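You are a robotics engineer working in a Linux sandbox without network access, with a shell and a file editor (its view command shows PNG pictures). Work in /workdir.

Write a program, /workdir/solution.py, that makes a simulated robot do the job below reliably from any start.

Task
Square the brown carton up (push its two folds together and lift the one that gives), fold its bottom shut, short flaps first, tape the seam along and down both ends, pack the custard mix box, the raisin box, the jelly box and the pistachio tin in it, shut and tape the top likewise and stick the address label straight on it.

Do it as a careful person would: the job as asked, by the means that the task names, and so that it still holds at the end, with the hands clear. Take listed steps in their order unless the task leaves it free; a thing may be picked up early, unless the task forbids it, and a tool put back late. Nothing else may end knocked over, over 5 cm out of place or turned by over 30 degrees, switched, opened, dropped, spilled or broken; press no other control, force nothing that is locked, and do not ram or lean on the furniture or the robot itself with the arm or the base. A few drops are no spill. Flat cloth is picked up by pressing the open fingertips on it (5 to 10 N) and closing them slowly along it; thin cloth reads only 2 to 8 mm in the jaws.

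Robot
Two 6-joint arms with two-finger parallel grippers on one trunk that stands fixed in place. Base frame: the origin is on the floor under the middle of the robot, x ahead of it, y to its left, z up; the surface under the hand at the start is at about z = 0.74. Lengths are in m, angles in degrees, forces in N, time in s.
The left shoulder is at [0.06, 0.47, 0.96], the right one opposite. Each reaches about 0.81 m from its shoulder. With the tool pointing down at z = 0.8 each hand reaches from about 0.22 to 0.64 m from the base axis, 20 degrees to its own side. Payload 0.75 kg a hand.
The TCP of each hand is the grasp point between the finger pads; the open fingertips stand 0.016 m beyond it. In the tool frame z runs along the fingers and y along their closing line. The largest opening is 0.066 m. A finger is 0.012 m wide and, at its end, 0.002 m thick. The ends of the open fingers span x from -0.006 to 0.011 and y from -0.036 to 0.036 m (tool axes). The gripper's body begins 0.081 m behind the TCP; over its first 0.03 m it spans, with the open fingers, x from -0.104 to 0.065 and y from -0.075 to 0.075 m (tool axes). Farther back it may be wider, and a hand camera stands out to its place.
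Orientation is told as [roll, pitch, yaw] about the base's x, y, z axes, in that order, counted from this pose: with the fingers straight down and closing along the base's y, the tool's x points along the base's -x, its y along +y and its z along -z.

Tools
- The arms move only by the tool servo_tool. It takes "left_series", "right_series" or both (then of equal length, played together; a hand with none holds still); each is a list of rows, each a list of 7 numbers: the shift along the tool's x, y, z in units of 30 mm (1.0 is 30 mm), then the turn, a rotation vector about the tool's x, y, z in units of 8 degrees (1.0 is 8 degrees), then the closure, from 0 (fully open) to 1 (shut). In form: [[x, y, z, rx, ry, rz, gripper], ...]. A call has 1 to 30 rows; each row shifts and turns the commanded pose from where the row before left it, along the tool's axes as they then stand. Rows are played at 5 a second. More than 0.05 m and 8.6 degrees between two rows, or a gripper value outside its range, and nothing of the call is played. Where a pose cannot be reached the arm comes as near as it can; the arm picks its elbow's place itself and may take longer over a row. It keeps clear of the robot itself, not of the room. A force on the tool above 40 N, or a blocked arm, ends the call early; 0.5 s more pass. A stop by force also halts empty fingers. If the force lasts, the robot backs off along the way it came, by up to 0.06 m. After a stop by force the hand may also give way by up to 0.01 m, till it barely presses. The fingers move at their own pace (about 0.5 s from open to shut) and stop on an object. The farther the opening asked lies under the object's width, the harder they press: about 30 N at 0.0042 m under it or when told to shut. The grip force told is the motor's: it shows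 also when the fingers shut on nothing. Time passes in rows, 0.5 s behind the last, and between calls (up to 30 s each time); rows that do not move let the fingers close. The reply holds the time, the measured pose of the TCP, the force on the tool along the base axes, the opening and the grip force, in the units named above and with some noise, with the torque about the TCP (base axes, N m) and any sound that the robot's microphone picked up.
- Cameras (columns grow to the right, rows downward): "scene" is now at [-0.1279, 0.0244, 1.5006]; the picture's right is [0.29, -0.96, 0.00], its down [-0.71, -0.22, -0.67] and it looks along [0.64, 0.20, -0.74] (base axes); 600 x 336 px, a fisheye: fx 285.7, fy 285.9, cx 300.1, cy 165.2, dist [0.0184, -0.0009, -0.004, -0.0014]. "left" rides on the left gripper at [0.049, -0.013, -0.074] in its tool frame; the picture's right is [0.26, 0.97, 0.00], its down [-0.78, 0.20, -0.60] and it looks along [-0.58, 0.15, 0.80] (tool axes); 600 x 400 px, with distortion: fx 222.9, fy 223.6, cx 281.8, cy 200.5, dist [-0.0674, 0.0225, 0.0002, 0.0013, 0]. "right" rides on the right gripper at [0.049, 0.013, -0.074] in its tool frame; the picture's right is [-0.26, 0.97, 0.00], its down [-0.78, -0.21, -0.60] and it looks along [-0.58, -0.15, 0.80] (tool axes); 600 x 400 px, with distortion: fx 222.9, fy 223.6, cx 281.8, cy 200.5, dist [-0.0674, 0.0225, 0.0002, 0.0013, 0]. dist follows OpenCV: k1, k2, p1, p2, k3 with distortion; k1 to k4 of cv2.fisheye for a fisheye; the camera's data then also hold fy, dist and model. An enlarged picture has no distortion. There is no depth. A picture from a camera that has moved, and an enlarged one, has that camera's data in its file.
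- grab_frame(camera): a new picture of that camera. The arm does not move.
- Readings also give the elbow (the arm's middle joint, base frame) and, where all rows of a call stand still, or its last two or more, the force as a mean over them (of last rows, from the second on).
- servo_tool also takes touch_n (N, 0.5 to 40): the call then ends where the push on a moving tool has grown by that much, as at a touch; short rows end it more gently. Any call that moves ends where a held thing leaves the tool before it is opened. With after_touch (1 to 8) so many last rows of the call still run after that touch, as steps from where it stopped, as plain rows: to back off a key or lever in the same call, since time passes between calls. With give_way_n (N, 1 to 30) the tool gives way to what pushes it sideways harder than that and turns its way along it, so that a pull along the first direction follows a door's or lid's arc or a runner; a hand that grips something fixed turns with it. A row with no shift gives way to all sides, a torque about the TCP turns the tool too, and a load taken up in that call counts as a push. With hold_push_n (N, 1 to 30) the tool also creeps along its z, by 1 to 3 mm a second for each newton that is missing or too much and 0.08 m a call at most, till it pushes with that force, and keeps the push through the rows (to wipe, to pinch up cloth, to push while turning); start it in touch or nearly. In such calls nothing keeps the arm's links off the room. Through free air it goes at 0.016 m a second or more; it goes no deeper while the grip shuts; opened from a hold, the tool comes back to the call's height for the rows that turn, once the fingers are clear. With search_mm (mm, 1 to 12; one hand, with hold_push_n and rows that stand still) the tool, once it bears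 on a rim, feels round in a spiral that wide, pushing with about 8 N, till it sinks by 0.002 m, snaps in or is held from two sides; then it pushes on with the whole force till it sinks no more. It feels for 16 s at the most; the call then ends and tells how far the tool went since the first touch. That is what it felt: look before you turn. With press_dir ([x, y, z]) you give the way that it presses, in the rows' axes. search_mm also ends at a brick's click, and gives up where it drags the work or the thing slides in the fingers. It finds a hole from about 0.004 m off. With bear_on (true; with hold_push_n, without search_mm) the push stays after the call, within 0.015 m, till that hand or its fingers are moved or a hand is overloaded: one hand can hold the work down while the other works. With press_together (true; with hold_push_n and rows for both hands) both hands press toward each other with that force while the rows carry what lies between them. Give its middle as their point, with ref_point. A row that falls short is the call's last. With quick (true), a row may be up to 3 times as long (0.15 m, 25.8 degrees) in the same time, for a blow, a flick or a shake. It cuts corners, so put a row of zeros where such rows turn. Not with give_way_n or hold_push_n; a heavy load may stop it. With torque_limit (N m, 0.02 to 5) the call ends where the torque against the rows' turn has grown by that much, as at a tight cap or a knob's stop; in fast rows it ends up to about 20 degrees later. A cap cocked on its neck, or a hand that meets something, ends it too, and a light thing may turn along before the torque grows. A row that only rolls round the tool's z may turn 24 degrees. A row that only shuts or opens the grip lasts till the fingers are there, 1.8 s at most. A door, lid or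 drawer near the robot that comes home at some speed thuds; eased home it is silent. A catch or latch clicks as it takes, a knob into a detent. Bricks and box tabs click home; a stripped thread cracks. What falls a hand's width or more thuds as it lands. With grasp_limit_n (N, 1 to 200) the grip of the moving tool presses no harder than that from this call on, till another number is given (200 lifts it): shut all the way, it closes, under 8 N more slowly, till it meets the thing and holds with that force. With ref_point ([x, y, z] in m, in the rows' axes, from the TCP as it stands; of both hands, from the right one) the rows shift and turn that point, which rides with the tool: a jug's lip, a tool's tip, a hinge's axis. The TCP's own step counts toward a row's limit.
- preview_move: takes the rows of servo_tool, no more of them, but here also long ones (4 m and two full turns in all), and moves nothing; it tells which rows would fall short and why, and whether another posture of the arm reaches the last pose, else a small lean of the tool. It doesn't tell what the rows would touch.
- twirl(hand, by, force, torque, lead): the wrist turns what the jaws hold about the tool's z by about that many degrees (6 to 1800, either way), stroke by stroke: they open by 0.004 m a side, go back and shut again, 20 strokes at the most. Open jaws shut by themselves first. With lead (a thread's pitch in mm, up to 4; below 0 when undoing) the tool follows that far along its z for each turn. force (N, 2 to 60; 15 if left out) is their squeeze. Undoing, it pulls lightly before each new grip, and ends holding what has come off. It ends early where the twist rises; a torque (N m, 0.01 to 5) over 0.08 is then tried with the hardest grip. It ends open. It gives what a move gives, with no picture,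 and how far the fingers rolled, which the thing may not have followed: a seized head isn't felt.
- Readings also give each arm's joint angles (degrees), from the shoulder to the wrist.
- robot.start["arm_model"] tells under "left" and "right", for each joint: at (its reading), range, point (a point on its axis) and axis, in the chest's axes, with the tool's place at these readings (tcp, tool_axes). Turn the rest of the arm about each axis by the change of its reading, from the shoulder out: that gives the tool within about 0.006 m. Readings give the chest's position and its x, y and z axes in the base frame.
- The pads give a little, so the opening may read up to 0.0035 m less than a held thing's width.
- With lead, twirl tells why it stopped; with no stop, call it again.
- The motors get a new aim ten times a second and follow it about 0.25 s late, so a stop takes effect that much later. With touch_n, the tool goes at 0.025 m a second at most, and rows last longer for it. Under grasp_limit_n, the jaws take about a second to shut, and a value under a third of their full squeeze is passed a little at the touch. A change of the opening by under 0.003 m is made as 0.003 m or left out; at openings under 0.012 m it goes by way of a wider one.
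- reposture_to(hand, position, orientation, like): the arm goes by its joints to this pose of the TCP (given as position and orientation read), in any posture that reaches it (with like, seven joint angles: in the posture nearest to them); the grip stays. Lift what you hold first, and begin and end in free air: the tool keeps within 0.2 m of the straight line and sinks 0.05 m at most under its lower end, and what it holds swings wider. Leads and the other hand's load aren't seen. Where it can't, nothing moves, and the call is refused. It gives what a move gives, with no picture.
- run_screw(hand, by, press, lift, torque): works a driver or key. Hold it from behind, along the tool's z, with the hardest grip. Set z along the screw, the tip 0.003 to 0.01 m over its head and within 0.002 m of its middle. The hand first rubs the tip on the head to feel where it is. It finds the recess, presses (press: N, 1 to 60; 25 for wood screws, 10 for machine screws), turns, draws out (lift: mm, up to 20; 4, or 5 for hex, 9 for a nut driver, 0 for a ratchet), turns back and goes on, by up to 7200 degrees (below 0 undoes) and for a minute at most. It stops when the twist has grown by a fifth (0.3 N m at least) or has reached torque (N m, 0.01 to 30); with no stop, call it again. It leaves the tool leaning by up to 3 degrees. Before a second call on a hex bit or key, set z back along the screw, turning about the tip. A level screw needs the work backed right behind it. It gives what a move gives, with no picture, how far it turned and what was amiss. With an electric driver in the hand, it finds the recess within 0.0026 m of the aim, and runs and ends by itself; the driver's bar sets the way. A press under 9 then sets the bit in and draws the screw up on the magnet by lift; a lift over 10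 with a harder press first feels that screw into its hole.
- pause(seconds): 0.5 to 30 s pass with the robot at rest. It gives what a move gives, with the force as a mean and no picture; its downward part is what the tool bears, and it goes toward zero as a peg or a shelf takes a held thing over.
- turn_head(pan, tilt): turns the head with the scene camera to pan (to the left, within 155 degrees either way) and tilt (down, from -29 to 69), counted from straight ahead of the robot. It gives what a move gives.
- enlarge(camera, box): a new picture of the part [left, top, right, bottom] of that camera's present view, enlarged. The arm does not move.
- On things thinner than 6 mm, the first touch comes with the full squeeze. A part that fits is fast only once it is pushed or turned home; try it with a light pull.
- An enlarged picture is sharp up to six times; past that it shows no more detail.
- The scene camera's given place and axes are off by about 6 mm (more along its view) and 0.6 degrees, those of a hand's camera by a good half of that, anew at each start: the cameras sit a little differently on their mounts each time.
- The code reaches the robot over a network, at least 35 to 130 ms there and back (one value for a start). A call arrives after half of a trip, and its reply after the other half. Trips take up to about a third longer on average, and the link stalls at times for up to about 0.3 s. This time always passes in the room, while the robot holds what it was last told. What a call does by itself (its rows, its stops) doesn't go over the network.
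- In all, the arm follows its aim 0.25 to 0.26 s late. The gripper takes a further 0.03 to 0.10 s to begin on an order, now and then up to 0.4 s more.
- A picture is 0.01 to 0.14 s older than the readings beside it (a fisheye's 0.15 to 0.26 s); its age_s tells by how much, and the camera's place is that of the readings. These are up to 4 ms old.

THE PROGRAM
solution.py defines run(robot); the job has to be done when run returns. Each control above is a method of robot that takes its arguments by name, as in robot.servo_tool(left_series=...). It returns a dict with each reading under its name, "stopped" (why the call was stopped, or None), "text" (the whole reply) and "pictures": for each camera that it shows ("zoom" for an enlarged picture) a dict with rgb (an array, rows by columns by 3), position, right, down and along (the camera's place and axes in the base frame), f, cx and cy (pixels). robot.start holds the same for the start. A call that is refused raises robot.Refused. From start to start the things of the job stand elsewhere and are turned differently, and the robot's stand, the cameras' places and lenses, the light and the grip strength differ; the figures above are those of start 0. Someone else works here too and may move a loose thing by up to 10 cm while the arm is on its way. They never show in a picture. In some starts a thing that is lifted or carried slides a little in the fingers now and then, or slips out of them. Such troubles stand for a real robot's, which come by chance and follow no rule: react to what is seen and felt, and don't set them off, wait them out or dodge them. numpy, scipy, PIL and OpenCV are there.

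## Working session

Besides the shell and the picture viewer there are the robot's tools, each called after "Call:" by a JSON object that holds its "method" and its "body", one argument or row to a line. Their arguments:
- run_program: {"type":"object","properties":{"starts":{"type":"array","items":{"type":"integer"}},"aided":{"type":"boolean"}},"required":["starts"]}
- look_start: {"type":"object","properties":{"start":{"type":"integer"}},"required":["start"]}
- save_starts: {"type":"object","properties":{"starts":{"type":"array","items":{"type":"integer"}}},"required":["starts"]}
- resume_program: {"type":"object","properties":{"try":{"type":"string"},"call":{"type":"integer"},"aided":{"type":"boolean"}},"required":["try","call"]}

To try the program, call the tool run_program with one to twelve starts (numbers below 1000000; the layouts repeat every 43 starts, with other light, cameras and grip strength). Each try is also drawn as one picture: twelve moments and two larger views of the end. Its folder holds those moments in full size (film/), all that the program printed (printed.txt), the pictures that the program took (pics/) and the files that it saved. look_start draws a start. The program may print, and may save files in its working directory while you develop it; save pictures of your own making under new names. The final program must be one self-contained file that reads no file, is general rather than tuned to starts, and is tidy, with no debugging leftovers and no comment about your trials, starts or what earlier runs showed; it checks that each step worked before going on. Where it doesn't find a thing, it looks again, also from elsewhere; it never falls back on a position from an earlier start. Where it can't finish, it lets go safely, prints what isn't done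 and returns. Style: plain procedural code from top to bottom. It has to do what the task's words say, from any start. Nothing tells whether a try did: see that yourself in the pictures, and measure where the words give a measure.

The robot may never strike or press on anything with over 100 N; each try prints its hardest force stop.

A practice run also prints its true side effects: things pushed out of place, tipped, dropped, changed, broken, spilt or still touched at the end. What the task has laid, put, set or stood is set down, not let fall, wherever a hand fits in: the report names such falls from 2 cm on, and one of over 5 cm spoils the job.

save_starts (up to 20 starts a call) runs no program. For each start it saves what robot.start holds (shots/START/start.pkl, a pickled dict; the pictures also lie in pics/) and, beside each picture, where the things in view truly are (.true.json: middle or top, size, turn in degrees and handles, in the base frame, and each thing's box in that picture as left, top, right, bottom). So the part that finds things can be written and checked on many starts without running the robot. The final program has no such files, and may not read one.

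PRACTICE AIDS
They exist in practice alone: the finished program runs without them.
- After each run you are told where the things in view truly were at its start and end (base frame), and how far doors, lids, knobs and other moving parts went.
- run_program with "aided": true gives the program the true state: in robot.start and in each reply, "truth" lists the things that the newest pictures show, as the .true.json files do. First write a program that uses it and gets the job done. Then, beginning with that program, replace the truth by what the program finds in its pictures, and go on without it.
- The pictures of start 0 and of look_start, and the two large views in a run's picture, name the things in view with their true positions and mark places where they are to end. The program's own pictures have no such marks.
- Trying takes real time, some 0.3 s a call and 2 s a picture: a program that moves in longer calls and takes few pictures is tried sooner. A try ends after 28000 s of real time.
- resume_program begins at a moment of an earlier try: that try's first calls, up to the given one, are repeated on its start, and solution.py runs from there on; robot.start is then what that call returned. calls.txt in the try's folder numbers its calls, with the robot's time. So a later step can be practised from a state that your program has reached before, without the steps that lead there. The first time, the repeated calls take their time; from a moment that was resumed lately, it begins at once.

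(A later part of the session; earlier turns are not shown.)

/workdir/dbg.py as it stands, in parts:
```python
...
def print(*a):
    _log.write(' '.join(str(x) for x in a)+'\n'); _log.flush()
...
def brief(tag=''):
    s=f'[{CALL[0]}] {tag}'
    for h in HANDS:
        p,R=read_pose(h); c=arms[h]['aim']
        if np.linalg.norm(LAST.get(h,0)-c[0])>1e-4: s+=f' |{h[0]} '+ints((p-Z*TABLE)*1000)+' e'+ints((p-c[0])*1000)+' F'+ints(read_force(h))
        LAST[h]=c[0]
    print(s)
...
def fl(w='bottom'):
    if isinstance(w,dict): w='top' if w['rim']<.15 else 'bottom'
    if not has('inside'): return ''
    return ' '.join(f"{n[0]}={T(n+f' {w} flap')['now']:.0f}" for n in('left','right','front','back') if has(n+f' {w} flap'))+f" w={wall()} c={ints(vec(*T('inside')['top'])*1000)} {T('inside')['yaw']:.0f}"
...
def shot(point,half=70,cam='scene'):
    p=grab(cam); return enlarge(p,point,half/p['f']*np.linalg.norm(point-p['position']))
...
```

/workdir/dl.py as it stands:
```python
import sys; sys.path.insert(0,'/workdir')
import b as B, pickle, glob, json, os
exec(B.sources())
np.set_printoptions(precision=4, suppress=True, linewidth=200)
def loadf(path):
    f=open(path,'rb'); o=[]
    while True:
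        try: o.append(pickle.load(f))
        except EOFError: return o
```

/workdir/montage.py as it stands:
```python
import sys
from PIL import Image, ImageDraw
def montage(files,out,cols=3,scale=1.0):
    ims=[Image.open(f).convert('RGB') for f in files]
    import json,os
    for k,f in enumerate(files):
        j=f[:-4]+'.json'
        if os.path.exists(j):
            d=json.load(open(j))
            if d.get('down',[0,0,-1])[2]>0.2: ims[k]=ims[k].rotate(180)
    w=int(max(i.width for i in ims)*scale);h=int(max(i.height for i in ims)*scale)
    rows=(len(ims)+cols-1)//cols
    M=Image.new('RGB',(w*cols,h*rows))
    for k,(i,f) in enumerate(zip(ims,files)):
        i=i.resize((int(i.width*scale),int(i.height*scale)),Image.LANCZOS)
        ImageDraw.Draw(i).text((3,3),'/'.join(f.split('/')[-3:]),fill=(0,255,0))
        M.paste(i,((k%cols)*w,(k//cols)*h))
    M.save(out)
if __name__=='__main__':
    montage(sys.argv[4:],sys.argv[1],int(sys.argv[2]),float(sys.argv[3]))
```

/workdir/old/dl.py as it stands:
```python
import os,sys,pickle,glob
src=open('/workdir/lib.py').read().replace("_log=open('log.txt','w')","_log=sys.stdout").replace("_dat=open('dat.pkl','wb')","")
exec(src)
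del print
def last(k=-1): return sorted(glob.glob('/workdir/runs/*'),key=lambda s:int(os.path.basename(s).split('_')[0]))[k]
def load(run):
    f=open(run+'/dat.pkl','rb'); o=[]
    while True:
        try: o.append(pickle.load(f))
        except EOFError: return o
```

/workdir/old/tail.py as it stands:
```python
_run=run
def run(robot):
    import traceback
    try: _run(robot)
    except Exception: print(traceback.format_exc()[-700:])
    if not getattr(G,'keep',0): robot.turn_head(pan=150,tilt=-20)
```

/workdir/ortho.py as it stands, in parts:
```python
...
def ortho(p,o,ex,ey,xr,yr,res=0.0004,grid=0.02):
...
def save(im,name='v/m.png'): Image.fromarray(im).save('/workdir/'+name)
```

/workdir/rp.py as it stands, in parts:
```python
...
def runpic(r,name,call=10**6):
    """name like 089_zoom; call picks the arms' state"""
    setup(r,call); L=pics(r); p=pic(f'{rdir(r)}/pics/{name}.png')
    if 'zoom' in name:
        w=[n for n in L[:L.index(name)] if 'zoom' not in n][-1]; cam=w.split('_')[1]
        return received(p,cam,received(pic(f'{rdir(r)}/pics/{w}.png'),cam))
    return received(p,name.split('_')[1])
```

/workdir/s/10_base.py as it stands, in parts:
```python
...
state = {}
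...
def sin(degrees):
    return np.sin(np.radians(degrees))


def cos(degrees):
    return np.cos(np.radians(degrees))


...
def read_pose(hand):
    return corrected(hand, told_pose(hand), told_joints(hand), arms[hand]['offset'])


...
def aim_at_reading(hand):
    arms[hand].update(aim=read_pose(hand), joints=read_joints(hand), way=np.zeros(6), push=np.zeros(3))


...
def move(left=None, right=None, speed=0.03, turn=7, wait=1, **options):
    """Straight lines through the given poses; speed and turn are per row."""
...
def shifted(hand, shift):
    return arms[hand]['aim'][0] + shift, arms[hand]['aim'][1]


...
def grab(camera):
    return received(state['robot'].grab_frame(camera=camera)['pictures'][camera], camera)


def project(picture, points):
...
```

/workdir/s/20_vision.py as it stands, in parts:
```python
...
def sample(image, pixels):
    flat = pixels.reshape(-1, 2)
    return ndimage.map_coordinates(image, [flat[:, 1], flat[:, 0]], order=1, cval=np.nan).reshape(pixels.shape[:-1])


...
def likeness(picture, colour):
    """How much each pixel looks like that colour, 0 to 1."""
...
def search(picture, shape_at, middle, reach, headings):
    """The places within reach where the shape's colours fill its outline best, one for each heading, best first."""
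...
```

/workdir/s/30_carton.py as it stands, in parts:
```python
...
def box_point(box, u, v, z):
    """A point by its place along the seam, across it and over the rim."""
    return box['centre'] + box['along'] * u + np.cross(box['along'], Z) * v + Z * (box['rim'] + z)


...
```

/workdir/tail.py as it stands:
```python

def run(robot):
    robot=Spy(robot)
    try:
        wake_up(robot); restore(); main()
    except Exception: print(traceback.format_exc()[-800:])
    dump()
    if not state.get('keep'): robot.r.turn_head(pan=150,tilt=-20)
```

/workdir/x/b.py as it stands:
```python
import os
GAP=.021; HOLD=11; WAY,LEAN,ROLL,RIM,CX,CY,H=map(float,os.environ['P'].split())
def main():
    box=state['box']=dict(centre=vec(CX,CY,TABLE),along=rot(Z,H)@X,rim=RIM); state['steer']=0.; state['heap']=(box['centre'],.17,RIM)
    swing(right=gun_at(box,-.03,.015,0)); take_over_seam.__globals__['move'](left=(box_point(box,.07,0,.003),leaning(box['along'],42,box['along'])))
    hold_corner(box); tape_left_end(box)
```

View /workdir/v/m.png

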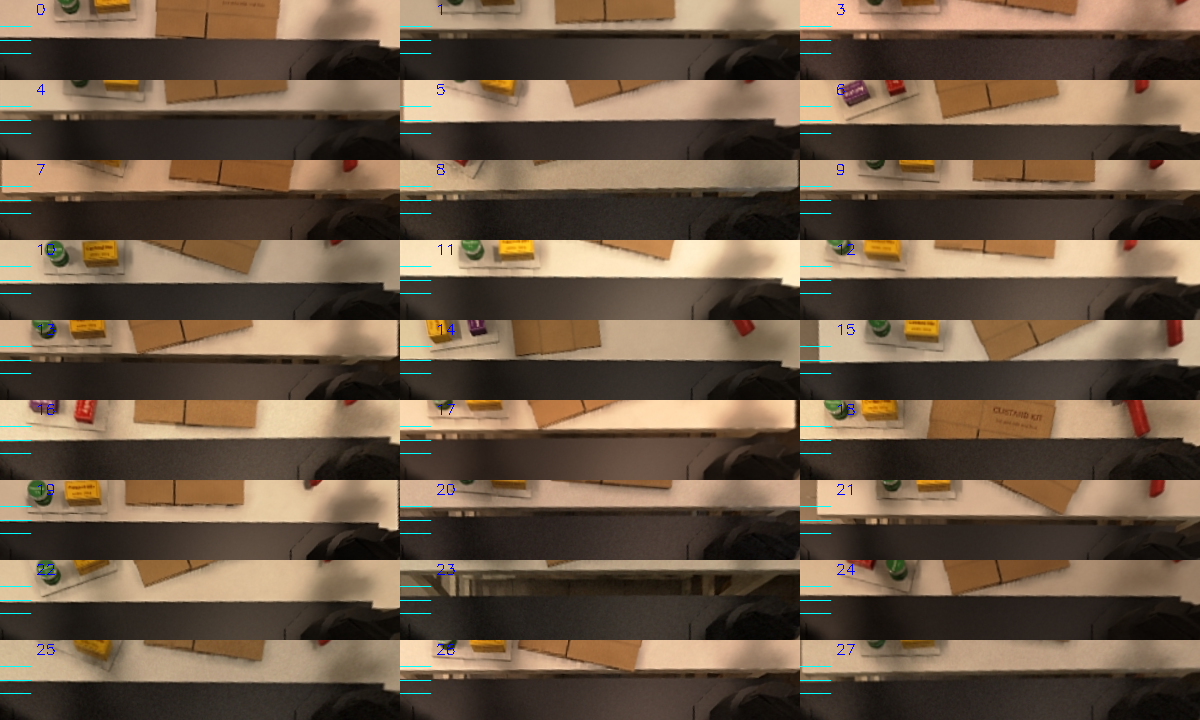

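```bash
cd /workdir && awk '/== 2/,0' runs/093_start27/log.txt | grep -v true= | cut -c1-150 | head -60; cat lay.py
```

```text
== 2 shut and tape the bottom [108] t=219.4
[110] seen 10 scene 348,-230 [92.5 -0.2 -1.8 -4.1 -6.3 -4.2] 0.82 227
  lies [0.  0.1] 0.83 196
[116] pinch 0.0032 |r 329,-228,160 e-1,3,-1 F0,-2,2
[123] seen 11 scene 410,-209 [49.1  0.9  6.2 -0.2 -8.1 -6.4] 0.33 72
[125] seen 12 scene 379,-209 [122.2  -3.5  -2.9  -2.5  -2.1  -1.1] 0.87 253
[127] seen 13 scene 379,-210 [122.2  -3.5  -3.   -2.4  -2.1  -1.1] 0.88 253
[127] stands l=0 r=0 f=0 b=-1 w=86.7 c=381,-205,916 -58 |r 298,-639,254 e-2,1,-6 F3,-2,1
  lies [-0.  -0.1] 0.84 205
[135] 0 l=2 r=2 f=0 b=-1 w=86.7 c=382,-209,916 -58 |l 320,-117,242 e0,-1,3 F-2,5,0 |r 421,-275,249 e2,-2,2 F2,0,-2
[136] 20 l=20 r=20 f=0 b=-1 w=87.0 c=382,-210,916 -58 |l 332,-134,240 e0,0,4 F-4,8,2 |r 408,-256,246 e2,-4,3 F2,-3,-1
[137] 45 l=43 r=41 f=0 b=-1 w=87.0 c=382,-210,916 -58 |l 342,-153,225 e0,-2,7 F-3,7,4 |r 397,-236,232 e3,-2,1 F3,-2,3
[138] 70 l=66 r=56 f=-5 b=-3 w=85.2 c=384,-206,916 -56 |l 349,-164,209 e14,3,12 F-1,7,9 |r 401,-217,220 e1,-2,2 F-4,-5,3
[139] 97 l=99 r=30 f=-1 b=-1 w=87.4 c=384,-209,916 -55 |l 321,-179,180 e0,-4,7 F0,1,5 |r 405,-195,203 e-2,4,0 F-4,-3,0
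[140] 97 l=100 r=30 f=-1 b=-1 w=87.4 c=384,-209,916 -55 |r 404,-195,174 e-1,0,0 F-1,-1,1
[141] l=94 r=30 f=-1 b=-1 w=87.4 c=384,-209,916 -55 |l 275,-99,235 e1,-1,1 F2,-6,-2
[146] pinch 0.0025 |l 279,-198,230 e1,-1,3 F-3,6,1
STOP 147 stopped in row 20 (left hand): the arm was blocked; the commanded pose is now the measured one
TROUBLE [147] shut and tape the bottom: a move was stopped in row 20 (left hand): the arm was blocked; the commanded pose is now the measured one play
SHORT 156 [('left hand out of reach, approached as far as the arm can', 'row 8 (row 8: joint 6 at its end (1 is at the shoulder); short by 0.01 m and 
   R 156 {'left hand out of reach, approached as far as the arm can': 'row 8 (row 8: joint 6 at its end (1 is at the shoulder); short by 0.01 m and 2.
[162] seen 14 scene 360,-208 [102.8  -3.2   1.2  -3.1  -2.7  -0.4] 0.77 224
[164] seen 15 scene 361,-208 [102.8  -3.1  55.   55.   -2.7   2.3] 0.92 205
[166] seen 16 scene 360,-208 [102.8  -3.3  80.   80.   72.   73.2] 0.70 126
[168] seen 17 scene 361,-208 [102.8  -3.1  55.   55.   -2.6   2.3] 0.90 202
  lies [-0. -0.] 0.9 201
[174] pinch 0.0025 |l 329,500,255 e-1,0,-5 F2,-1,-1 |r 439,-189,202 e0,1,2 F0,0,6
[181] seen 18 scene 379,-210 [122.   -2.8  55.   55.   -2.1   1.9] 0.90 207
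[183] seen 19 scene 379,-210 [122.   -2.8  55.   55.   -2.1   1.9] 0.90 207
[185] seen 20 scene 379,-210 [122.1  -2.8  55.   55.   -2.1   1.9] 0.89 203
[185] stands l=55 r=30 f=1 b=-1 w=87.5 c=382,-206,916 -58 |r 301,-643,265 e1,-3,5 F3,-2,1
  lies [ 0.2 -0.1] 0.88 176
[193] 0 l=55 r=30 f=1 b=-1 w=87.5 c=382,-206,916 -58 |l 320,-117,243 e-1,0,4 F-1,5,-1 |r 417,-273,247 e-2,0,0 F0,2,-3
[194] 20 l=55 r=30 f=1 b=-1 w=87.5 c=382,-206,916 -58 |l 334,-133,237 e2,1,2 F-2,6,-1 |r 400,-245,244 e-6,7,1 F4,3,1
[195] 45 l=58 r=39 f=1 b=-1 w=87.5 c=382,-206,916 -58 |l 343,-149,217 e1,2,-1 F-3,6,1 |r 390,-229,231 e-5,6,0 F0,-1,2
[196] 70 l=79 r=55 f=-1 b=-1 w=87.2 c=382,-206,916 -58 |l 346,-161,199 e11,6,3 F-1,6,3 |r 397,-213,216 e-3,2,-2 F-2,-4,1
[197] 97 l=101 r=69 f=-1 b=-1 w=87.4 c=382,-206,916 -58 |l 323,-176,176 e1,0,2 F-1,3,5 |r 404,-199,202 e-4,1,-1 F-5,-5,3
[198] 97 l=103 r=96 f=-1 b=-1 w=87.4 c=382,-206,916 -58 |r 402,-194,173 e-3,1,-1 F0,0,5
[199] l=75 r=96 f=-1 b=-1 w=87.4 c=382,-206,916 -58 |l 273,-100,235 e-1,-1,1 F2,-5,-2
[205] pinch 0.0029 |l 284,-195,225 e2,1,-2 F-3,6,2
[206] l=76 r=98 f=22 b=-1 w=92.6 c=390,-203,916 -67 |l 310,-179,224 e-2,-3,18 F-3,5,12
[207] l=80 r=98 f=30 b=-1 w=92.6 c=388,-205,916 -68 |r 439,-177,249 e-2,1,0 F-6,-4,-2
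[208] -2.117326219394337 l=81 r=98 f=32 b=-1 w=92.5 c=383,-207,916 -68 |l 310,-179,219 e-3,-3,13 F-1,2,14 |r 423,-188,247 e0,1,-3 F9,6,1
[209] 6.941336890302831 l=81 r=88 f=33 b=2 w=92.3 c=376,-210,916 -69 |l 304,-182,218 e-9,-5,11 F-7,-1,16 |r 414,-194,247 e-2,-1,-2 F12,9,2
[210] 15 l=82 r=88 f=34 b=5 w=92.1 c=373,-212,916 -69 |l 301,-183,217 e-12,-6,11 F-6,-4,14 |r 409,-197,247 e0,0,-3 F14,9,2
[211] 30 l=83 r=88 f=35 b=9 w=91.6 c=365,-216,915 -70 |l 294,-185,216 e-19,-9,9 F-6,-8,13 |r 397,-205,246 e1,1,1 F12,9,7
[212] 42 l=84 r=87 f=38 b=15 w=91.3 c=361,-217,914 -70 |l 292,-186,214 e-21,-10,7 F-6,-7,11 |r 388,-210,242 e1,1,5 F12,8,11
[213] 52 l=88 r=88 f=56 b=34 w=89.9 c=366,-214,915 -70 |l 305,-180,207 e-8,-4,0 F-3,-6,10 |r 384,-217,223 e1,-3,1 F8,5,7
[214] l=88 r=87 f=56 b=32 w=89.9 c=364,-215,915 -70 |l 303,-181,207 e-10,-4,1 F-4,-3,1 |r 384,-217,219 e1,-3,4 F8,5,11
[216] l=86 r=84 f=31 b=16 w=89.2 c=331,-140,920 -86 |l 278,-85,225 e1,-1,0 F1,-5,-2
[217] l=86 r=92 f=31 b=16 w=89.2 c=329,-140,918 -87 |r 382,-222,179 e0,-8,-4 F1,-3,22
[225] seen 21 scene 305,-156 [101.5   1. ] 0.66 84
[227] seen 22 right 508,-560 [18.1] 0.85 104
  lies [ 0.4 -0.3] 0.75 85
[232] gun 0.0219 14.4 |l 353,-146,194 e10,5,10 F0,7,34 |r 476,-588,10 e0,1,0 F1,0,3
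[235] gun 0.0219 27.8 |r 474,-589,165 e-2,-1,0 F2,1,-7
[240] seen 23 scene 585,47773 [-0.4  0.  -0.   0. ] 0.67 139
[240] seen 24 right 585,47773 [-0.4  0.  -0.   0. ] 0.67 139
TROUBLE [266] shut and tape the bottom: the tape does not stick to the end of the carton lay_on_end:1419<tape_right_end:1430<shut_and_tape:1796<attemp
[281] seen 25 scene 309,-107 [55.8  2.1] 0.68 92
from dl import *
import json
def layout(n):
    T={}
    for f in glob.glob(f'/workdir/shots/{n}/pics/*.true.json'): T.update({t['name']:t for t in json.load(open(f))['things']})
    P={}
    if 'brown carton' in T:
        t=T['brown carton']; a=-vec(cos(t['yaw']),sin(t['yaw'])); P['carton']=vec(*(vec(*t['centre'][:2])-a*.075),heading(a))
    for g in GOODS:
        if g in T: P[g]=vec(*T[g]['centre'][:2],T[g]['yaw'])
    if 'red tape gun' in T: P['tape gun']=vec(*T['red tape gun']['centre'][:2],T['red tape gun']['yaw'])
    t=T['address label']; h=t['yaw']+90; P['label']=vec(*(vec(*t['centre'][:2])-.057*vec(cos(h),sin(h))),h)
    for k,g in (('leaf','carton leaflet'),('board','goods board')):
        if g in T: P[k]=vec(*T[g]['centre'][:2],T[g]['yaw'])
    return P
if __name__=='__main__':
    for n in map(int,sys.argv[1:]):
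        P=layout(n); print(n,' '.join(f"{k[:4]} {v[0]*1000:.0f},{v[1]*1000:.0f},{v[2]:.0f}" for k,v in P.items() if k not in GOODS))
```

```bash
cd /workdir && cat > /tmp/sf.py <<'E'
import glob,re,numpy as np
pat=re.compile(r'\] (\d+) l=(-?\d+) r=(-?\d+) f=(-?\d+) b=(-?\d+) w=([\d.]+) c=(-?\d+),(-?\d+),(\d+) (-?\d+)(.*)')
for d in sorted(glob.glob('runs/0[89]*_start*'))[-50:]:
    L=open(d+'/log.txt').read().split('\n')
    for i,l in enumerate(L):
        m=pat.search(l)
        if m and m.group(1)=='0' and i+6<len(L) and '] 20 l=' in L[i+1] and '] 45 l=' in L[i+2]:
            c0=np.array([int(m.group(7)),int(m.group(8))]); y0=int(m.group(10)); w0=float(m.group(6)); out=[]
            for k in (3,4,5):
                n=pat.search(L[i+k])
                if not n: break
                c=np.array([int(n.group(7)),int(n.group(8))]); y=int(n.group(10)); w=float(n.group(6))
                al=-np.array([np.cos(np.radians(y)),np.sin(np.radians(y))])
                e=re.search(r'\|r \S+ e(-?\d+),(-?\d+),(-?\d+)',n.group(11)); e=np.array([int(x) for x in e.groups()])
                v=15 if k==3 else 30
                out.append(f"r{n.group(3):>3} e{e[:2]@al:+.0f} c{-(c-c0)@al:+.0f} t{np.radians(y-y0)*v:+.1f} s{np.radians(90-w)*v:+.1f}")
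            print(d[5:].replace('_start',' '),m.group(9),' | '.join(out),'|',re.sub(r' f=.*','',L[i+6].split('] ')[-1]))
E
python3 /tmp/sf.py | tail -62
```

```text
080 0 916 r 57 e-2 c-2 t+0.5 s+1.0 | r 72 e+0 c-1 t+1.0 s+1.4 | r 96 e-2 c-1 t+1.0 s+1.4 | l=96 r=96
080 0 748 r 54 e-1 c+0 t+0.0 s+0.3 | r 69 e-0 c+0 t+0.0 s+0.6 | r 91 e+1 c+0 t+0.0 s+0.6 | l=91 r=91
080 1 916 r 58 e-2 c-2 t+0.8 s+1.0 | r 73 e-2 c+0 t+1.6 s+1.4 | r 96 e-4 c-0 t+1.6 s+1.4 | l=96 r=96
080 1 748 r 55 e-3 c+0 t+0.0 s+0.2 | r 70 e-2 c+0 t+0.0 s+0.3 | r 93 e-3 c+0 t+0.0 s+0.3 | l=92 r=94
080 17 916 r 59 e-2 c-3 t+0.8 s+0.9 | r 34 e+3 c-1 t+1.6 s+1.4 | r 34 e-0 c-1 t+1.6 s+1.4 | l=98 r=34
080 17 916 r 58 e+3 c-5 t+1.3 s+0.7 | r 72 e+3 c-8 t+3.1 s+1.4 | r 96 e+0 c-7 t+3.1 s+1.4 | l=89 r=97
080 17 748 r 57 e-0 c+0 t+0.0 s+0.0 | r 73 e+1 c+0 t+0.0 s+0.0 | r 94 e-1 c+0 t+0.0 s+0.0 | l=95 r=95
080 5 916 r 59 e-2 c-4 t+1.0 s+0.9 | r 75 e-2 c-3 t+2.1 s+1.4 | r 97 e-4 c-2 t+2.1 s+1.4 | l=95 r=98
080 5 748 r 54 e-5 c+0 t+0.0 s+0.2 | r 71 e-4 c+0 t+0.0 s+0.4 | r 96 e-6 c+0 t+0.0 s+0.4 | l=89 r=96
080 7 916 r 56 e-3 c-3 t+0.8 s+1.0 | r 71 e-3 c-1 t+1.6 s+1.4 | r 94 e-4 c-2 t+1.6 s+1.4 | l=95 r=95
080 7 748 r 56 e+1 c+0 t+0.0 s+0.0 | r 71 e+2 c+0 t+0.0 s+0.0 | r 93 e+1 c+0 t+0.0 s+0.0 | l=94 r=93
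080 9 916 r 56 e-1 c-5 t+1.0 s+1.1 | r 73 e+1 c-4 t+2.6 s+1.4 | r 94 e-1 c-5 t+2.6 s+1.4 | l=94 r=95
080 9 748 r 56 e-2 c+0 t+0.0 s-0.0 | r 71 e-1 c+0 t+0.0 s-0.1 | r 94 e-1 c+0 t+0.0 s-0.1 | l=94 r=94
082 1 916 r 58 e+0 c-2 t+0.8 s+0.9 | r 74 e+1 c+0 t+2.1 s+1.4 | r 97 e-1 c+0 t+2.1 s+1.4 | l=96 r=97
082 1 748 r 58 e-1 c+0 t+0.0 s+0.1 | r 75 e+0 c+0 t+0.0 s+0.2 | r 98 e-2 c+0 t+0.0 s+0.2 | l=94 r=98
082 14 916 r 57 e-3 c-5 t+1.0 s+1.1 | r 72 e-4 c-3 t+2.1 s+1.8 | r 98 e-4 c-2 t+2.1 s+1.4 | l=92 r=98
082 15 916 r 60 e-3 c-3 t+0.8 s+0.9 | r 76 e-2 c-1 t+2.1 s+1.4 | r 98 e-5 c-1 t+2.1 s+1.4 | l=98 r=98
082 15 748 r 61 e+1 c+0 t+0.0 s-0.1 | r 76 e+2 c+0 t+0.0 s-0.2 | r 98 e-1 c+0 t+0.0 s-0.3 | l=98 r=99
082 6 916 r 56 e-2 c-5 t+0.5 s+1.1 | r 72 e+2 c-5 t+2.1 s+1.4 | r 95 e-0 c-4 t+2.1 s+1.4 | l=95 r=96
082 7 916 r 58 e-1 c-5 t+1.0 s+0.9 | r 74 e+1 c-3 t+2.1 s+1.4 | r 97 e-2 c-3 t+2.1 s+1.4 | l=98 r=98
082 8 916 r 57 e-1 c-4 t+1.0 s+0.9 | r 72 e+1 c-1 t+2.1 s+1.4 | r 95 e+0 c-1 t+2.1 s+1.4 | l=95 r=95
089 10 916 r 57 e-2 c-2 t+0.5 s+1.1 | r 72 e+0 c+1 t+1.0 s+1.4 | r 93 e-1 c+0 t+1.0 s+1.4 | l=94 r=93
089 11 916 r 57 e-2 c-4 t+0.8 s+1.0 | r 72 e-1 c-3 t+2.1 s+1.4 | r 96 e-2 c-2 t+2.1 s+1.4 | l=96 r=96
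089 11 748 r 57 e-2 c+0 t+0.0 s-0.1 | r 72 e-1 c+0 t+0.5 s-0.2 | r 96 e-3 c+0 t+0.5 s-0.2 | l=92 r=96
089 12 916 r 55 e-4 c-3 t+0.5 s+1.3 | r 72 e-2 c+0 t+1.0 s+1.4 | r 94 e-3 c+1 t+1.0 s+1.4 | l=95 r=94
089 12 748 r 56 e+0 c+0 t+0.3 s+0.1 | r 72 e+1 c+0 t+0.5 s+0.3 | r 95 e-0 c+0 t+0.5 s+0.3 | l=95 r=95
089 13 916 r 55 e-6 c-2 t+0.5 s+1.2 | r 72 e-4 c+0 t+1.6 s+1.4 | r 93 e-5 c+0 t+1.6 s+1.4 | l=94 r=94
089 13 748 r 55 e-4 c+0 t+0.0 s+0.1 | r 71 e-3 c+0 t+0.0 s+0.2 | r 95 e-4 c+0 t+0.0 s+0.2 | l=89 r=96
089 14 916 r 55 e-3 c-4 t+1.0 s+1.1 | r 69 e-5 c-4 t+2.1 s+2.1 | r 96 e-4 c-2 t+2.6 s+1.4 | l=89 r=96
089 18 916 r 57 e-3 c-4 t+1.0 s+0.9 | r 74 e-1 c-2 t+2.1 s+1.4 | r 95 e-4 c-3 t+2.1 s+1.4 | l=96 r=96
089 18 748 r 58 e-2 c+0 t+0.0 s+0.1 | r 74 e-0 c+1 t+0.0 s+0.2 | r 97 e-3 c+1 t+0.0 s+0.2 | l=94 r=97
089 3 916 r 58 e-3 c-4 t+1.0 s+1.0 | r 73 e-1 c-1 t+2.6 s+1.4 | r 95 e-3 c-1 t+2.6 s+1.4 | l=96 r=96
089 3 748 r 57 e-0 c-1 t+0.0 s+0.2 | r 72 e+0 c-1 t+0.0 s+0.3 | r 94 e-1 c-1 t+0.0 s+0.3 | l=95 r=95
089 6 916 r 56 e-3 c-2 t+0.5 s+1.2 | r 72 e+1 c-0 t+2.1 s+1.4 | r 95 e-2 c-0 t+2.1 s+1.4 | l=95 r=96
089 6 748 r 57 e-2 c+0 t+0.0 s+0.1 | r 73 e-3 c-0 t+0.0 s+0.3 | r 97 e-5 c-0 t+0.0 s+0.3 | l=89 r=98
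089 7 916 r 57 e-2 c-3 t+1.0 s+0.9 | r 71 e-1 c-2 t+2.1 s+1.4 | r 94 e-2 c-2 t+2.1 s+1.4 | l=95 r=94
089 8 916 r 58 e-2 c-2 t+0.8 s+1.1 | r 72 e+0 c-0 t+2.1 s+1.4 | r 94 e-1 c-0 t+2.1 s+1.4 | l=95 r=95
089 8 748 r 57 e+1 c+0 t+0.0 s+0.0 | 97 l=100 r=72
093 14 916 r 56 e-2 c-5 t+0.8 s+1.0 | r 72 e+0 c-4 t+2.6 s+1.4 | r 97 e-3 c-4 t+2.6 s+1.4 | l=90 r=97
093 14 748 r 57 e-4 c+0 t+0.0 s-0.1 | r 72 e-3 c-0 t+0.0 s-0.1 | r 96 e-5 c-0 t+0.0 s-0.1 | l=88 r=97
093 20 916 r 60 e-0 c-2 t+0.5 s+0.9 | r 75 e+1 c-1 t+1.6 s+1.4 | r 97 e-1 c-1 t+1.6 s+1.4 | l=97 r=97
093 20 748 r 57 e-3 c+0 t+0.0 s+0.0 | r 72 e-2 c+1 t+0.0 s+0.1 | r 95 e-4 c+1 t+0.0 s+0.1 | l=94 r=96
093 21 916 r 58 e-4 c-4 t+0.8 s+1.1 | r 74 e-3 c-1 t+1.6 s+1.4 | r 96 e-5 c-1 t+1.6 s+1.4 | l=97 r=97
093 21 748 r 57 e-3 c+0 t+0.0 s+0.1 | r 74 e-2 c+1 t+0.0 s+0.2 | r 97 e-4 c+1 t+0.0 s+0.2 | l=94 r=97
093 22 916 r 55 e-5 c-3 t+0.8 s+1.3 | r 72 e-3 c+2 t+1.6 s+1.4 | r 94 e-4 c+2 t+1.6 s+1.4 | l=95 r=94
093 22 748 r 56 e-2 c-1 t+0.0 s+0.1 | r 71 e-2 c-1 t+0.0 s+0.3 | r 95 e-3 c-1 t+0.0 s+0.3 | l=91 r=95
093 23 916 r 57 e-2 c-4 t+1.0 s+1.1 | r 74 e+0 c-3 t+2.1 s+1.4 | r 96 e-1 c-4 t+2.6 s+1.4 | l=95 r=97
093 25 916 r 58 e-3 c-2 t+0.8 s+1.0 | r 74 e-1 c+0 t+2.1 s+1.4 | r 96 e-2 c+0 t+2.1 s+1.4 | l=96 r=96
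093 26 916 r 58 e-1 c-3 t+0.5 s+1.0 | r 73 e+0 c-1 t+1.6 s+1.4 | r 95 e-1 c-1 t+1.6 s+1.4 | l=95 r=96
093 26 748 r 57 e-1 c+0 t+0.0 s+0.0 | r 73 e+1 c+1 t+0.0 s+0.0 | r 97 e-1 c+1 t+0.0 s+0.0 | l=95 r=97
093 27 916 r 56 e-2 c-1 t+0.5 s+1.3 | r 30 e+4 c+1 t+1.6 s+1.4 | r 30 e+1 c+1 t+1.6 s+1.4 | l=94 r=30
093 27 916 r 55 e+3 c+0 t+0.0 s+0.7 | r 69 e+3 c+0 t+0.0 s+1.4 | r 96 e+2 c+0 t+0.0 s+1.4 | l=75 r=96
093 27 916 r 86 e+6 c+0 t+0.0 s+0.1 | r 84 e+4 c+0 t+0.0 s+1.4 | r 94 e-0 c+0 t+0.0 s+1.3 | l=96 r=95
093 27 916 r 85 e+8 c-5 t+1.3 s+0.6 | r 85 e+6 c-18 t+5.8 s+1.4 | r 96 e+1 c-18 t+5.8 s+1.4 | l=89 r=97
093 4 916 r 57 e-3 c-3 t+0.8 s+1.0 | r 72 e-1 c-1 t+2.1 s+1.4 | r 96 e-3 c-1 t+2.1 s+1.4 | l=96 r=96
093 4 748 r 54 e-4 c-0 t+0.3 s+0.2 | r 70 e-3 c-1 t+0.5 s+0.3 | r 94 e-3 c-1 t+0.5 s+0.3 | l=88 r=95
093 7 916 r 59 e-1 c-3 t+0.8 s+1.0 | r 74 e+1 c-1 t+1.6 s+1.4 | r 96 e-1 c-1 t+1.6 s+1.4 | l=97 r=96
093 7 748 r 57 e-0 c+0 t+0.0 s+0.1 | r 72 e-1 c+0 t+0.0 s+0.2 | r 94 e-2 c+0 t+0.0 s+0.2 | l=95 r=95
```

```bash
cd /workdir && cat > x/q.py <<'E'
def main():
    box=state['box']; along=box['along']
    def look(n):
        cv2.imwrite(f'r{n}.jpg',grab('right')['rgb'][...,::-1]); cv2.imwrite(f's{n}.jpg',shot(box_point(box,0,0,0.02),45)['rgb'][...,::-1]); brief(fl(box))
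    look(0)
    aim_at_reading('left')
    move(left=[shifted('left', along * 0.01 + Z * 0.03), shifted('left', along * 0.09 + Z * 0.06)], speed=0.015)
    look(1)
    for k in (2,3):
        move(right=shifted('right',-Z*0.008),speed=0.004,free=False,push={'right':-Z*3})
        look(k)
E
./b.py k,q 093_start27 198
```

```text
resume 093_start27 198
```

Call:
{"method": "resume_program", "body": {
  "try": "093_start27",
  "call": 198,
  "aided": true
}}

```text
start 27: the program ran to its end; ended at 367 s after 16 calls; force stops 0; side effects: kit carton right bottom is still touched; kit carton left bottom is still touched; picture: runs/094_start27/film.png
truly, at the start (base frame, m): custard mix box middle [0.338, 0.095, 0.771], turned -87.0 degrees; brown carton inside top [0.449, -0.118, 0.818], turned -100.0 degrees; raisin box middle [0.448, 0.09, 0.765], turned -87.0 degrees; jelly box middle [0.448, 0.21, 0.764], turned -3.0 degrees; pistachio tin middle [0.338, 0.22, 0.771], turned -90.0 degrees; address label middle [0.654, 0.12, 0.815], turned -119.0 degrees; goods board middle [0.398, 0.15, 0.745], turned -90.0 degrees; brown carton left bottom flap middle [0.414, -0.082, 0.748], turned to 0.0 degrees (shut 90.0, open 0.0); brown carton front bottom flap middle [0.405, -0.111, 0.742], turned to 0.0 degrees (shut 90.0, open 0.0); brown carton back bottom flap middle [0.38, -0.258, 0.751], turned to 0.0 degrees (shut 90.0, open 0.0); brown carton left wall middle [0.5, -0.096, 0.748], turned to 2.0 degrees (shut 90.0, open 0.0); brown carton back wall middle [0.47, -0.274, 0.751], turned to 178.0 degrees (shut 90.0, open 0.0); label feeder middle [0.677, 0.107, 0.777], turned -119.0 degrees; brown carton left top flap middle [0.586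, -0.111, 0.748], turned to 0.0 degrees (shut 90.0, open 0.0); brown carton front top flap middle [0.585, -0.141, 0.742], turned to 0.0 degrees (shut 90.0, open 0.0)
truly, at the end (base frame, m): brown carton middle [0.318, -0.237, 0.869], turned -54.0 degrees; custard mix box middle [0.338, 0.095, 0.771], turned -87.0 degrees; brown carton inside top [0.38, -0.191, 0.916], turned -54.0 degrees; raisin box middle [0.448, 0.09, 0.765], turned -87.0 degrees; jelly box middle [0.448, 0.21, 0.764], turned -3.0 degrees; pistachio tin middle [0.338, 0.22, 0.771], turned -90.0 degrees; address label middle [0.654, 0.12, 0.815], turned -119.0 degrees; brown carton right bottom flap middle [0.425, -0.251, 0.904], turned to 111.1 degrees (shut 90.0, open 0.0); brown carton back wall middle [0.446, -0.151, 0.869], turned to 92.6 degrees (shut 90.0, open 0.0); brown carton back bottom flap middle [0.446, -0.151, 0.96], turned to -1.2 degrees (shut 90.0, open 0.0); brown carton left bottom flap middle [0.339, -0.139, 0.926], turned to 78.8 degrees (shut 90.0, open 0.0); brown carton right wall middle [0.445, -0.28, 0.869], turned to 87.3 degrees (shut 90.0, open 0.0); brown carton front bottom flap middle [0.317, -0.237, 0.96], turned to -1.3 degrees (shut 90.0, open 0.0); brown carton left wall middle [0.319, -0.108, 0.869], turned to 87.3 degrees (shut 90.0, open 0.0); brown carton back top flap middle [0.444, -0.152, 0.778], turned to 2.2 degrees (shut 90.0, open 0.0); brown carton right top flap middle [0.445, -0.28, 0.782], turned to 0.0 degrees (shut 90.0, open 0.0)
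truly, parts that move: brown carton left bottom flap turns from 90 (shut) to 0 (open) degrees: 0 at the start, 0 to 102.3 on the way, 78.8 at the end; brown carton front bottom flap turns from 90 (shut) to 0 (open) degrees: 0 at the start, -5.1 to 4.4 on the way, -1.3 at the end; brown carton back bottom flap turns from 90 (shut) to 0 (open) degrees: 0 at the start, -10.9 to 0.3 on the way, -1.2 at the end; brown carton left wall turns from 90 (shut) to 0 (open) degrees: 2 at the start, 2 to 133.3 on the way, 87.3 at the end; brown carton back wall turns from 90 (shut) to 0 (open) degrees: 178 at the start, 46.7 to 178 on the way, 92.6 at the end; brown carton left top flap turns from 90 (shut) to 0 (open) degrees: 0 at the start, 0 to 0.1 on the way, 0.1 at the end; brown carton front top flap turns from 90 (shut) to 0 (open) degrees: 0 at the start, -1.6 to 1.4 on the way, -1.5 at the end; brown carton back top flap turns from 90 (shut) to 0 (open) degrees: 0 at the start, -0.2 to 2.8 on the way, 2.2 at the end
```

```bash
cd /workdir && cat runs/094_start27/log.txt | cut -c1-150; R=runs/094_start27; python3 montage.py v/m.png 2 1.0 $R/r0.jpg $R/s0.jpg $R/r1.jpg $R/s1.jpg
```

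```text
[3] l=102 r=96 f=-1 b=-1 w=87.4 c=381,-192,916 -54 |l 323,-175,175 e1,0,1 F0,3,5 |r 403,-195,173 e-2,0,-1 F-2,-1,5
[7] l=68 r=97 f=-1 b=-1 w=87.4 c=381,-192,916 -54 |l 275,-99,235 e0,0,1 F2,-6,-1
[11] l=72 r=102 f=-1 b=-1 w=87.4 c=380,-192,916 -54 |r 404,-196,167 e-1,-1,0 F1,-1,6
[15] l=78 r=110 f=-1 b=-1 w=87.3 c=380,-191,916 -54 |r 405,-198,159 e0,-3,0 F2,-1,5
```

View /workdir/v/m.png

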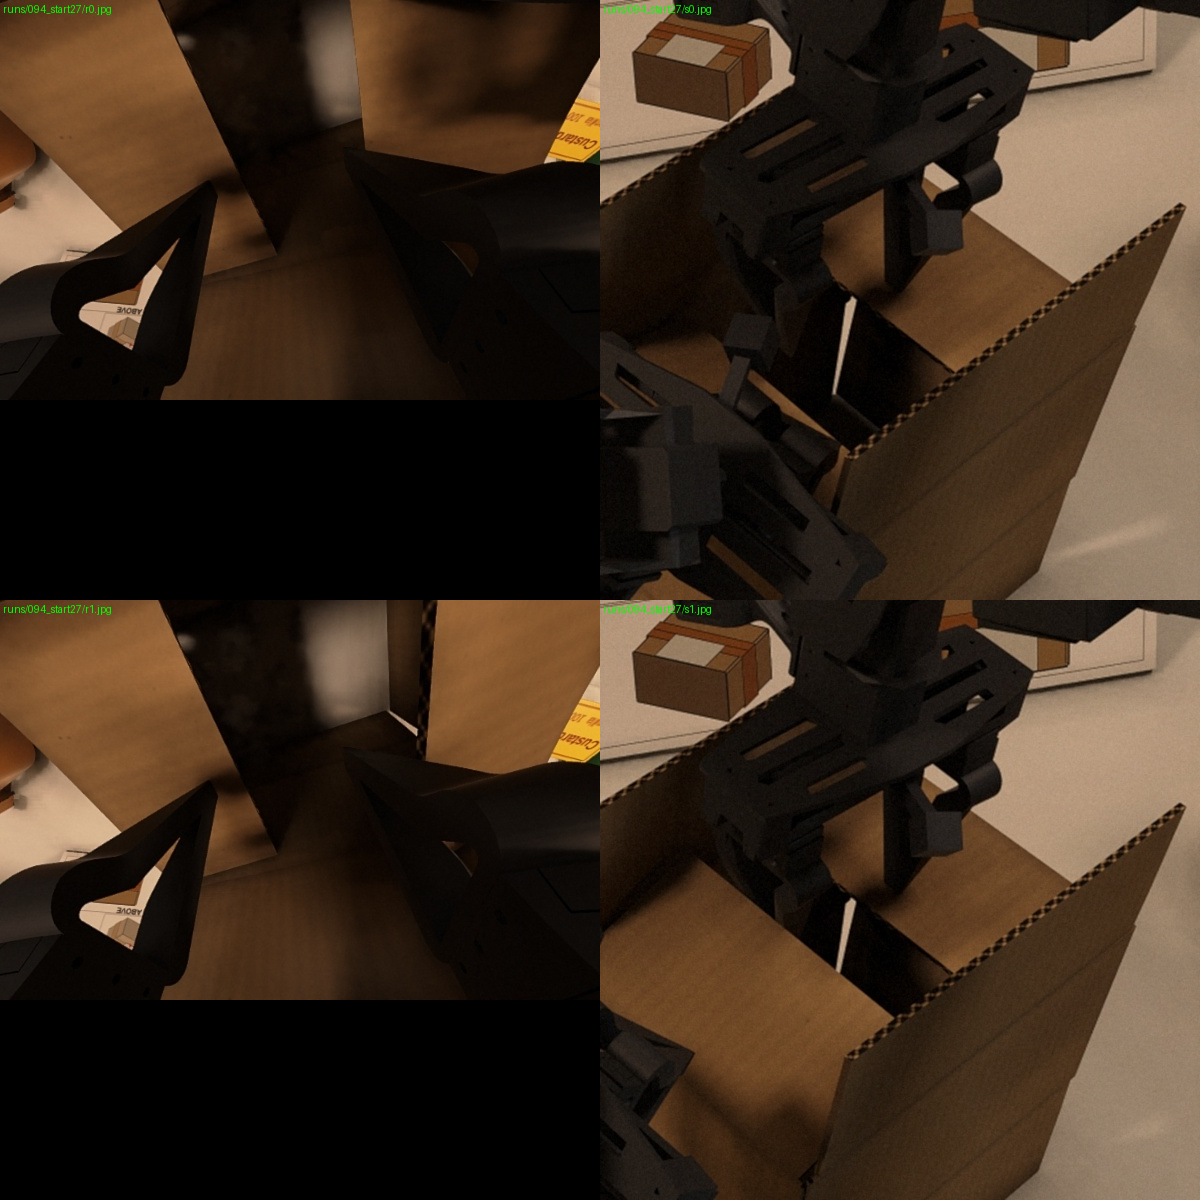

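```bash
cd /workdir && cat rp.py | head -40; ls runs/094_start27/pics | head -30
```

```text
from vz import *
def rdir(r): return r if '/' in str(r) else sorted(glob.glob(f'/workdir/runs/{r}*'))[0]
def pics(r): return sorted(os.path.basename(f)[:-4] for f in glob.glob(rdir(r)+'/pics/*.png'))
def setup(r,call=10**6):
    d=[x for x in loadf(rdir(r)+'/dat.pkl') if x[0]<=call][-1]; arms.update(d[1]); state.update(d[4]); state['reply']=d[2]; return d
def runpic(r,name,call=10**6):
    """name like 089_zoom; call picks the arms' state"""
    setup(r,call); L=pics(r); p=pic(f'{rdir(r)}/pics/{name}.png')
    if 'zoom' in name:
        w=[n for n in L[:L.index(name)] if 'zoom' not in n][-1]; cam=w.split('_')[1]
        return received(p,cam,received(pic(f'{rdir(r)}/pics/{w}.png'),cam))
    return received(p,name.split('_')[1])
233_right.json
233_right.png
234_scene.json
234_scene.png
235_zoom.json
235_zoom.png
237_right.json
237_right.png
238_scene.json
238_scene.png
239_zoom.json
239_zoom.png
241_right.json
241_right.png
242_scene.json
242_scene.png
243_zoom.json
243_zoom.png
245_right.json
245_right.png
246_scene.json
246_scene.png
247_zoom.json
247_zoom.png
```

```bash
cd /workdir && cat > /tmp/t.py <<'E'
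from rp import *
ims=[]
for name,call in (('233_right',1),('237_right',5)):
    p=runpic('094',name,call); tips,axes=read_pose('right'); along=state['box']['along']; ahead=np.cross(along,Z)
    im=ortho(p,tips,along,ahead,(-0.08,0.08),(-0.07,0.02),res=0.0003,grid=0.01); ims.append(im)
    u=np.arange(-0.06,0.06,0.0005)
    px=project(p,tips+along*u[:,None,None]+ahead*np.arange(-0.035,-0.015,0.002)[:,None])
    f=np.nanmean(np.log(sample(p['value'],px)+0.03)+sample(likeness(p,'brown'),px),1)
    g=ndimage.gaussian_filter1d(f,2,order=1)*5
    print(u[g.argmin()],g.min(),u[g.argmax()],g.max(), 'tips',(tips-box_point(state['box'],0,0,0))@np.array([along,ahead,Z]).T)
save(np.hstack(ims))
E
PYTHONPATH=.:$PYTHONPATH python3 /tmp/t.py
```

```text
-0.01799999999999996 -1.5887415 0.024000000000000077 0.77574617 tips [ 0.0005  0.0285 -0.0082]
-0.01849999999999996 -1.8789592 0.023500000000000076 0.70746714 tips [ 0.0006  0.0283 -0.0091]
```

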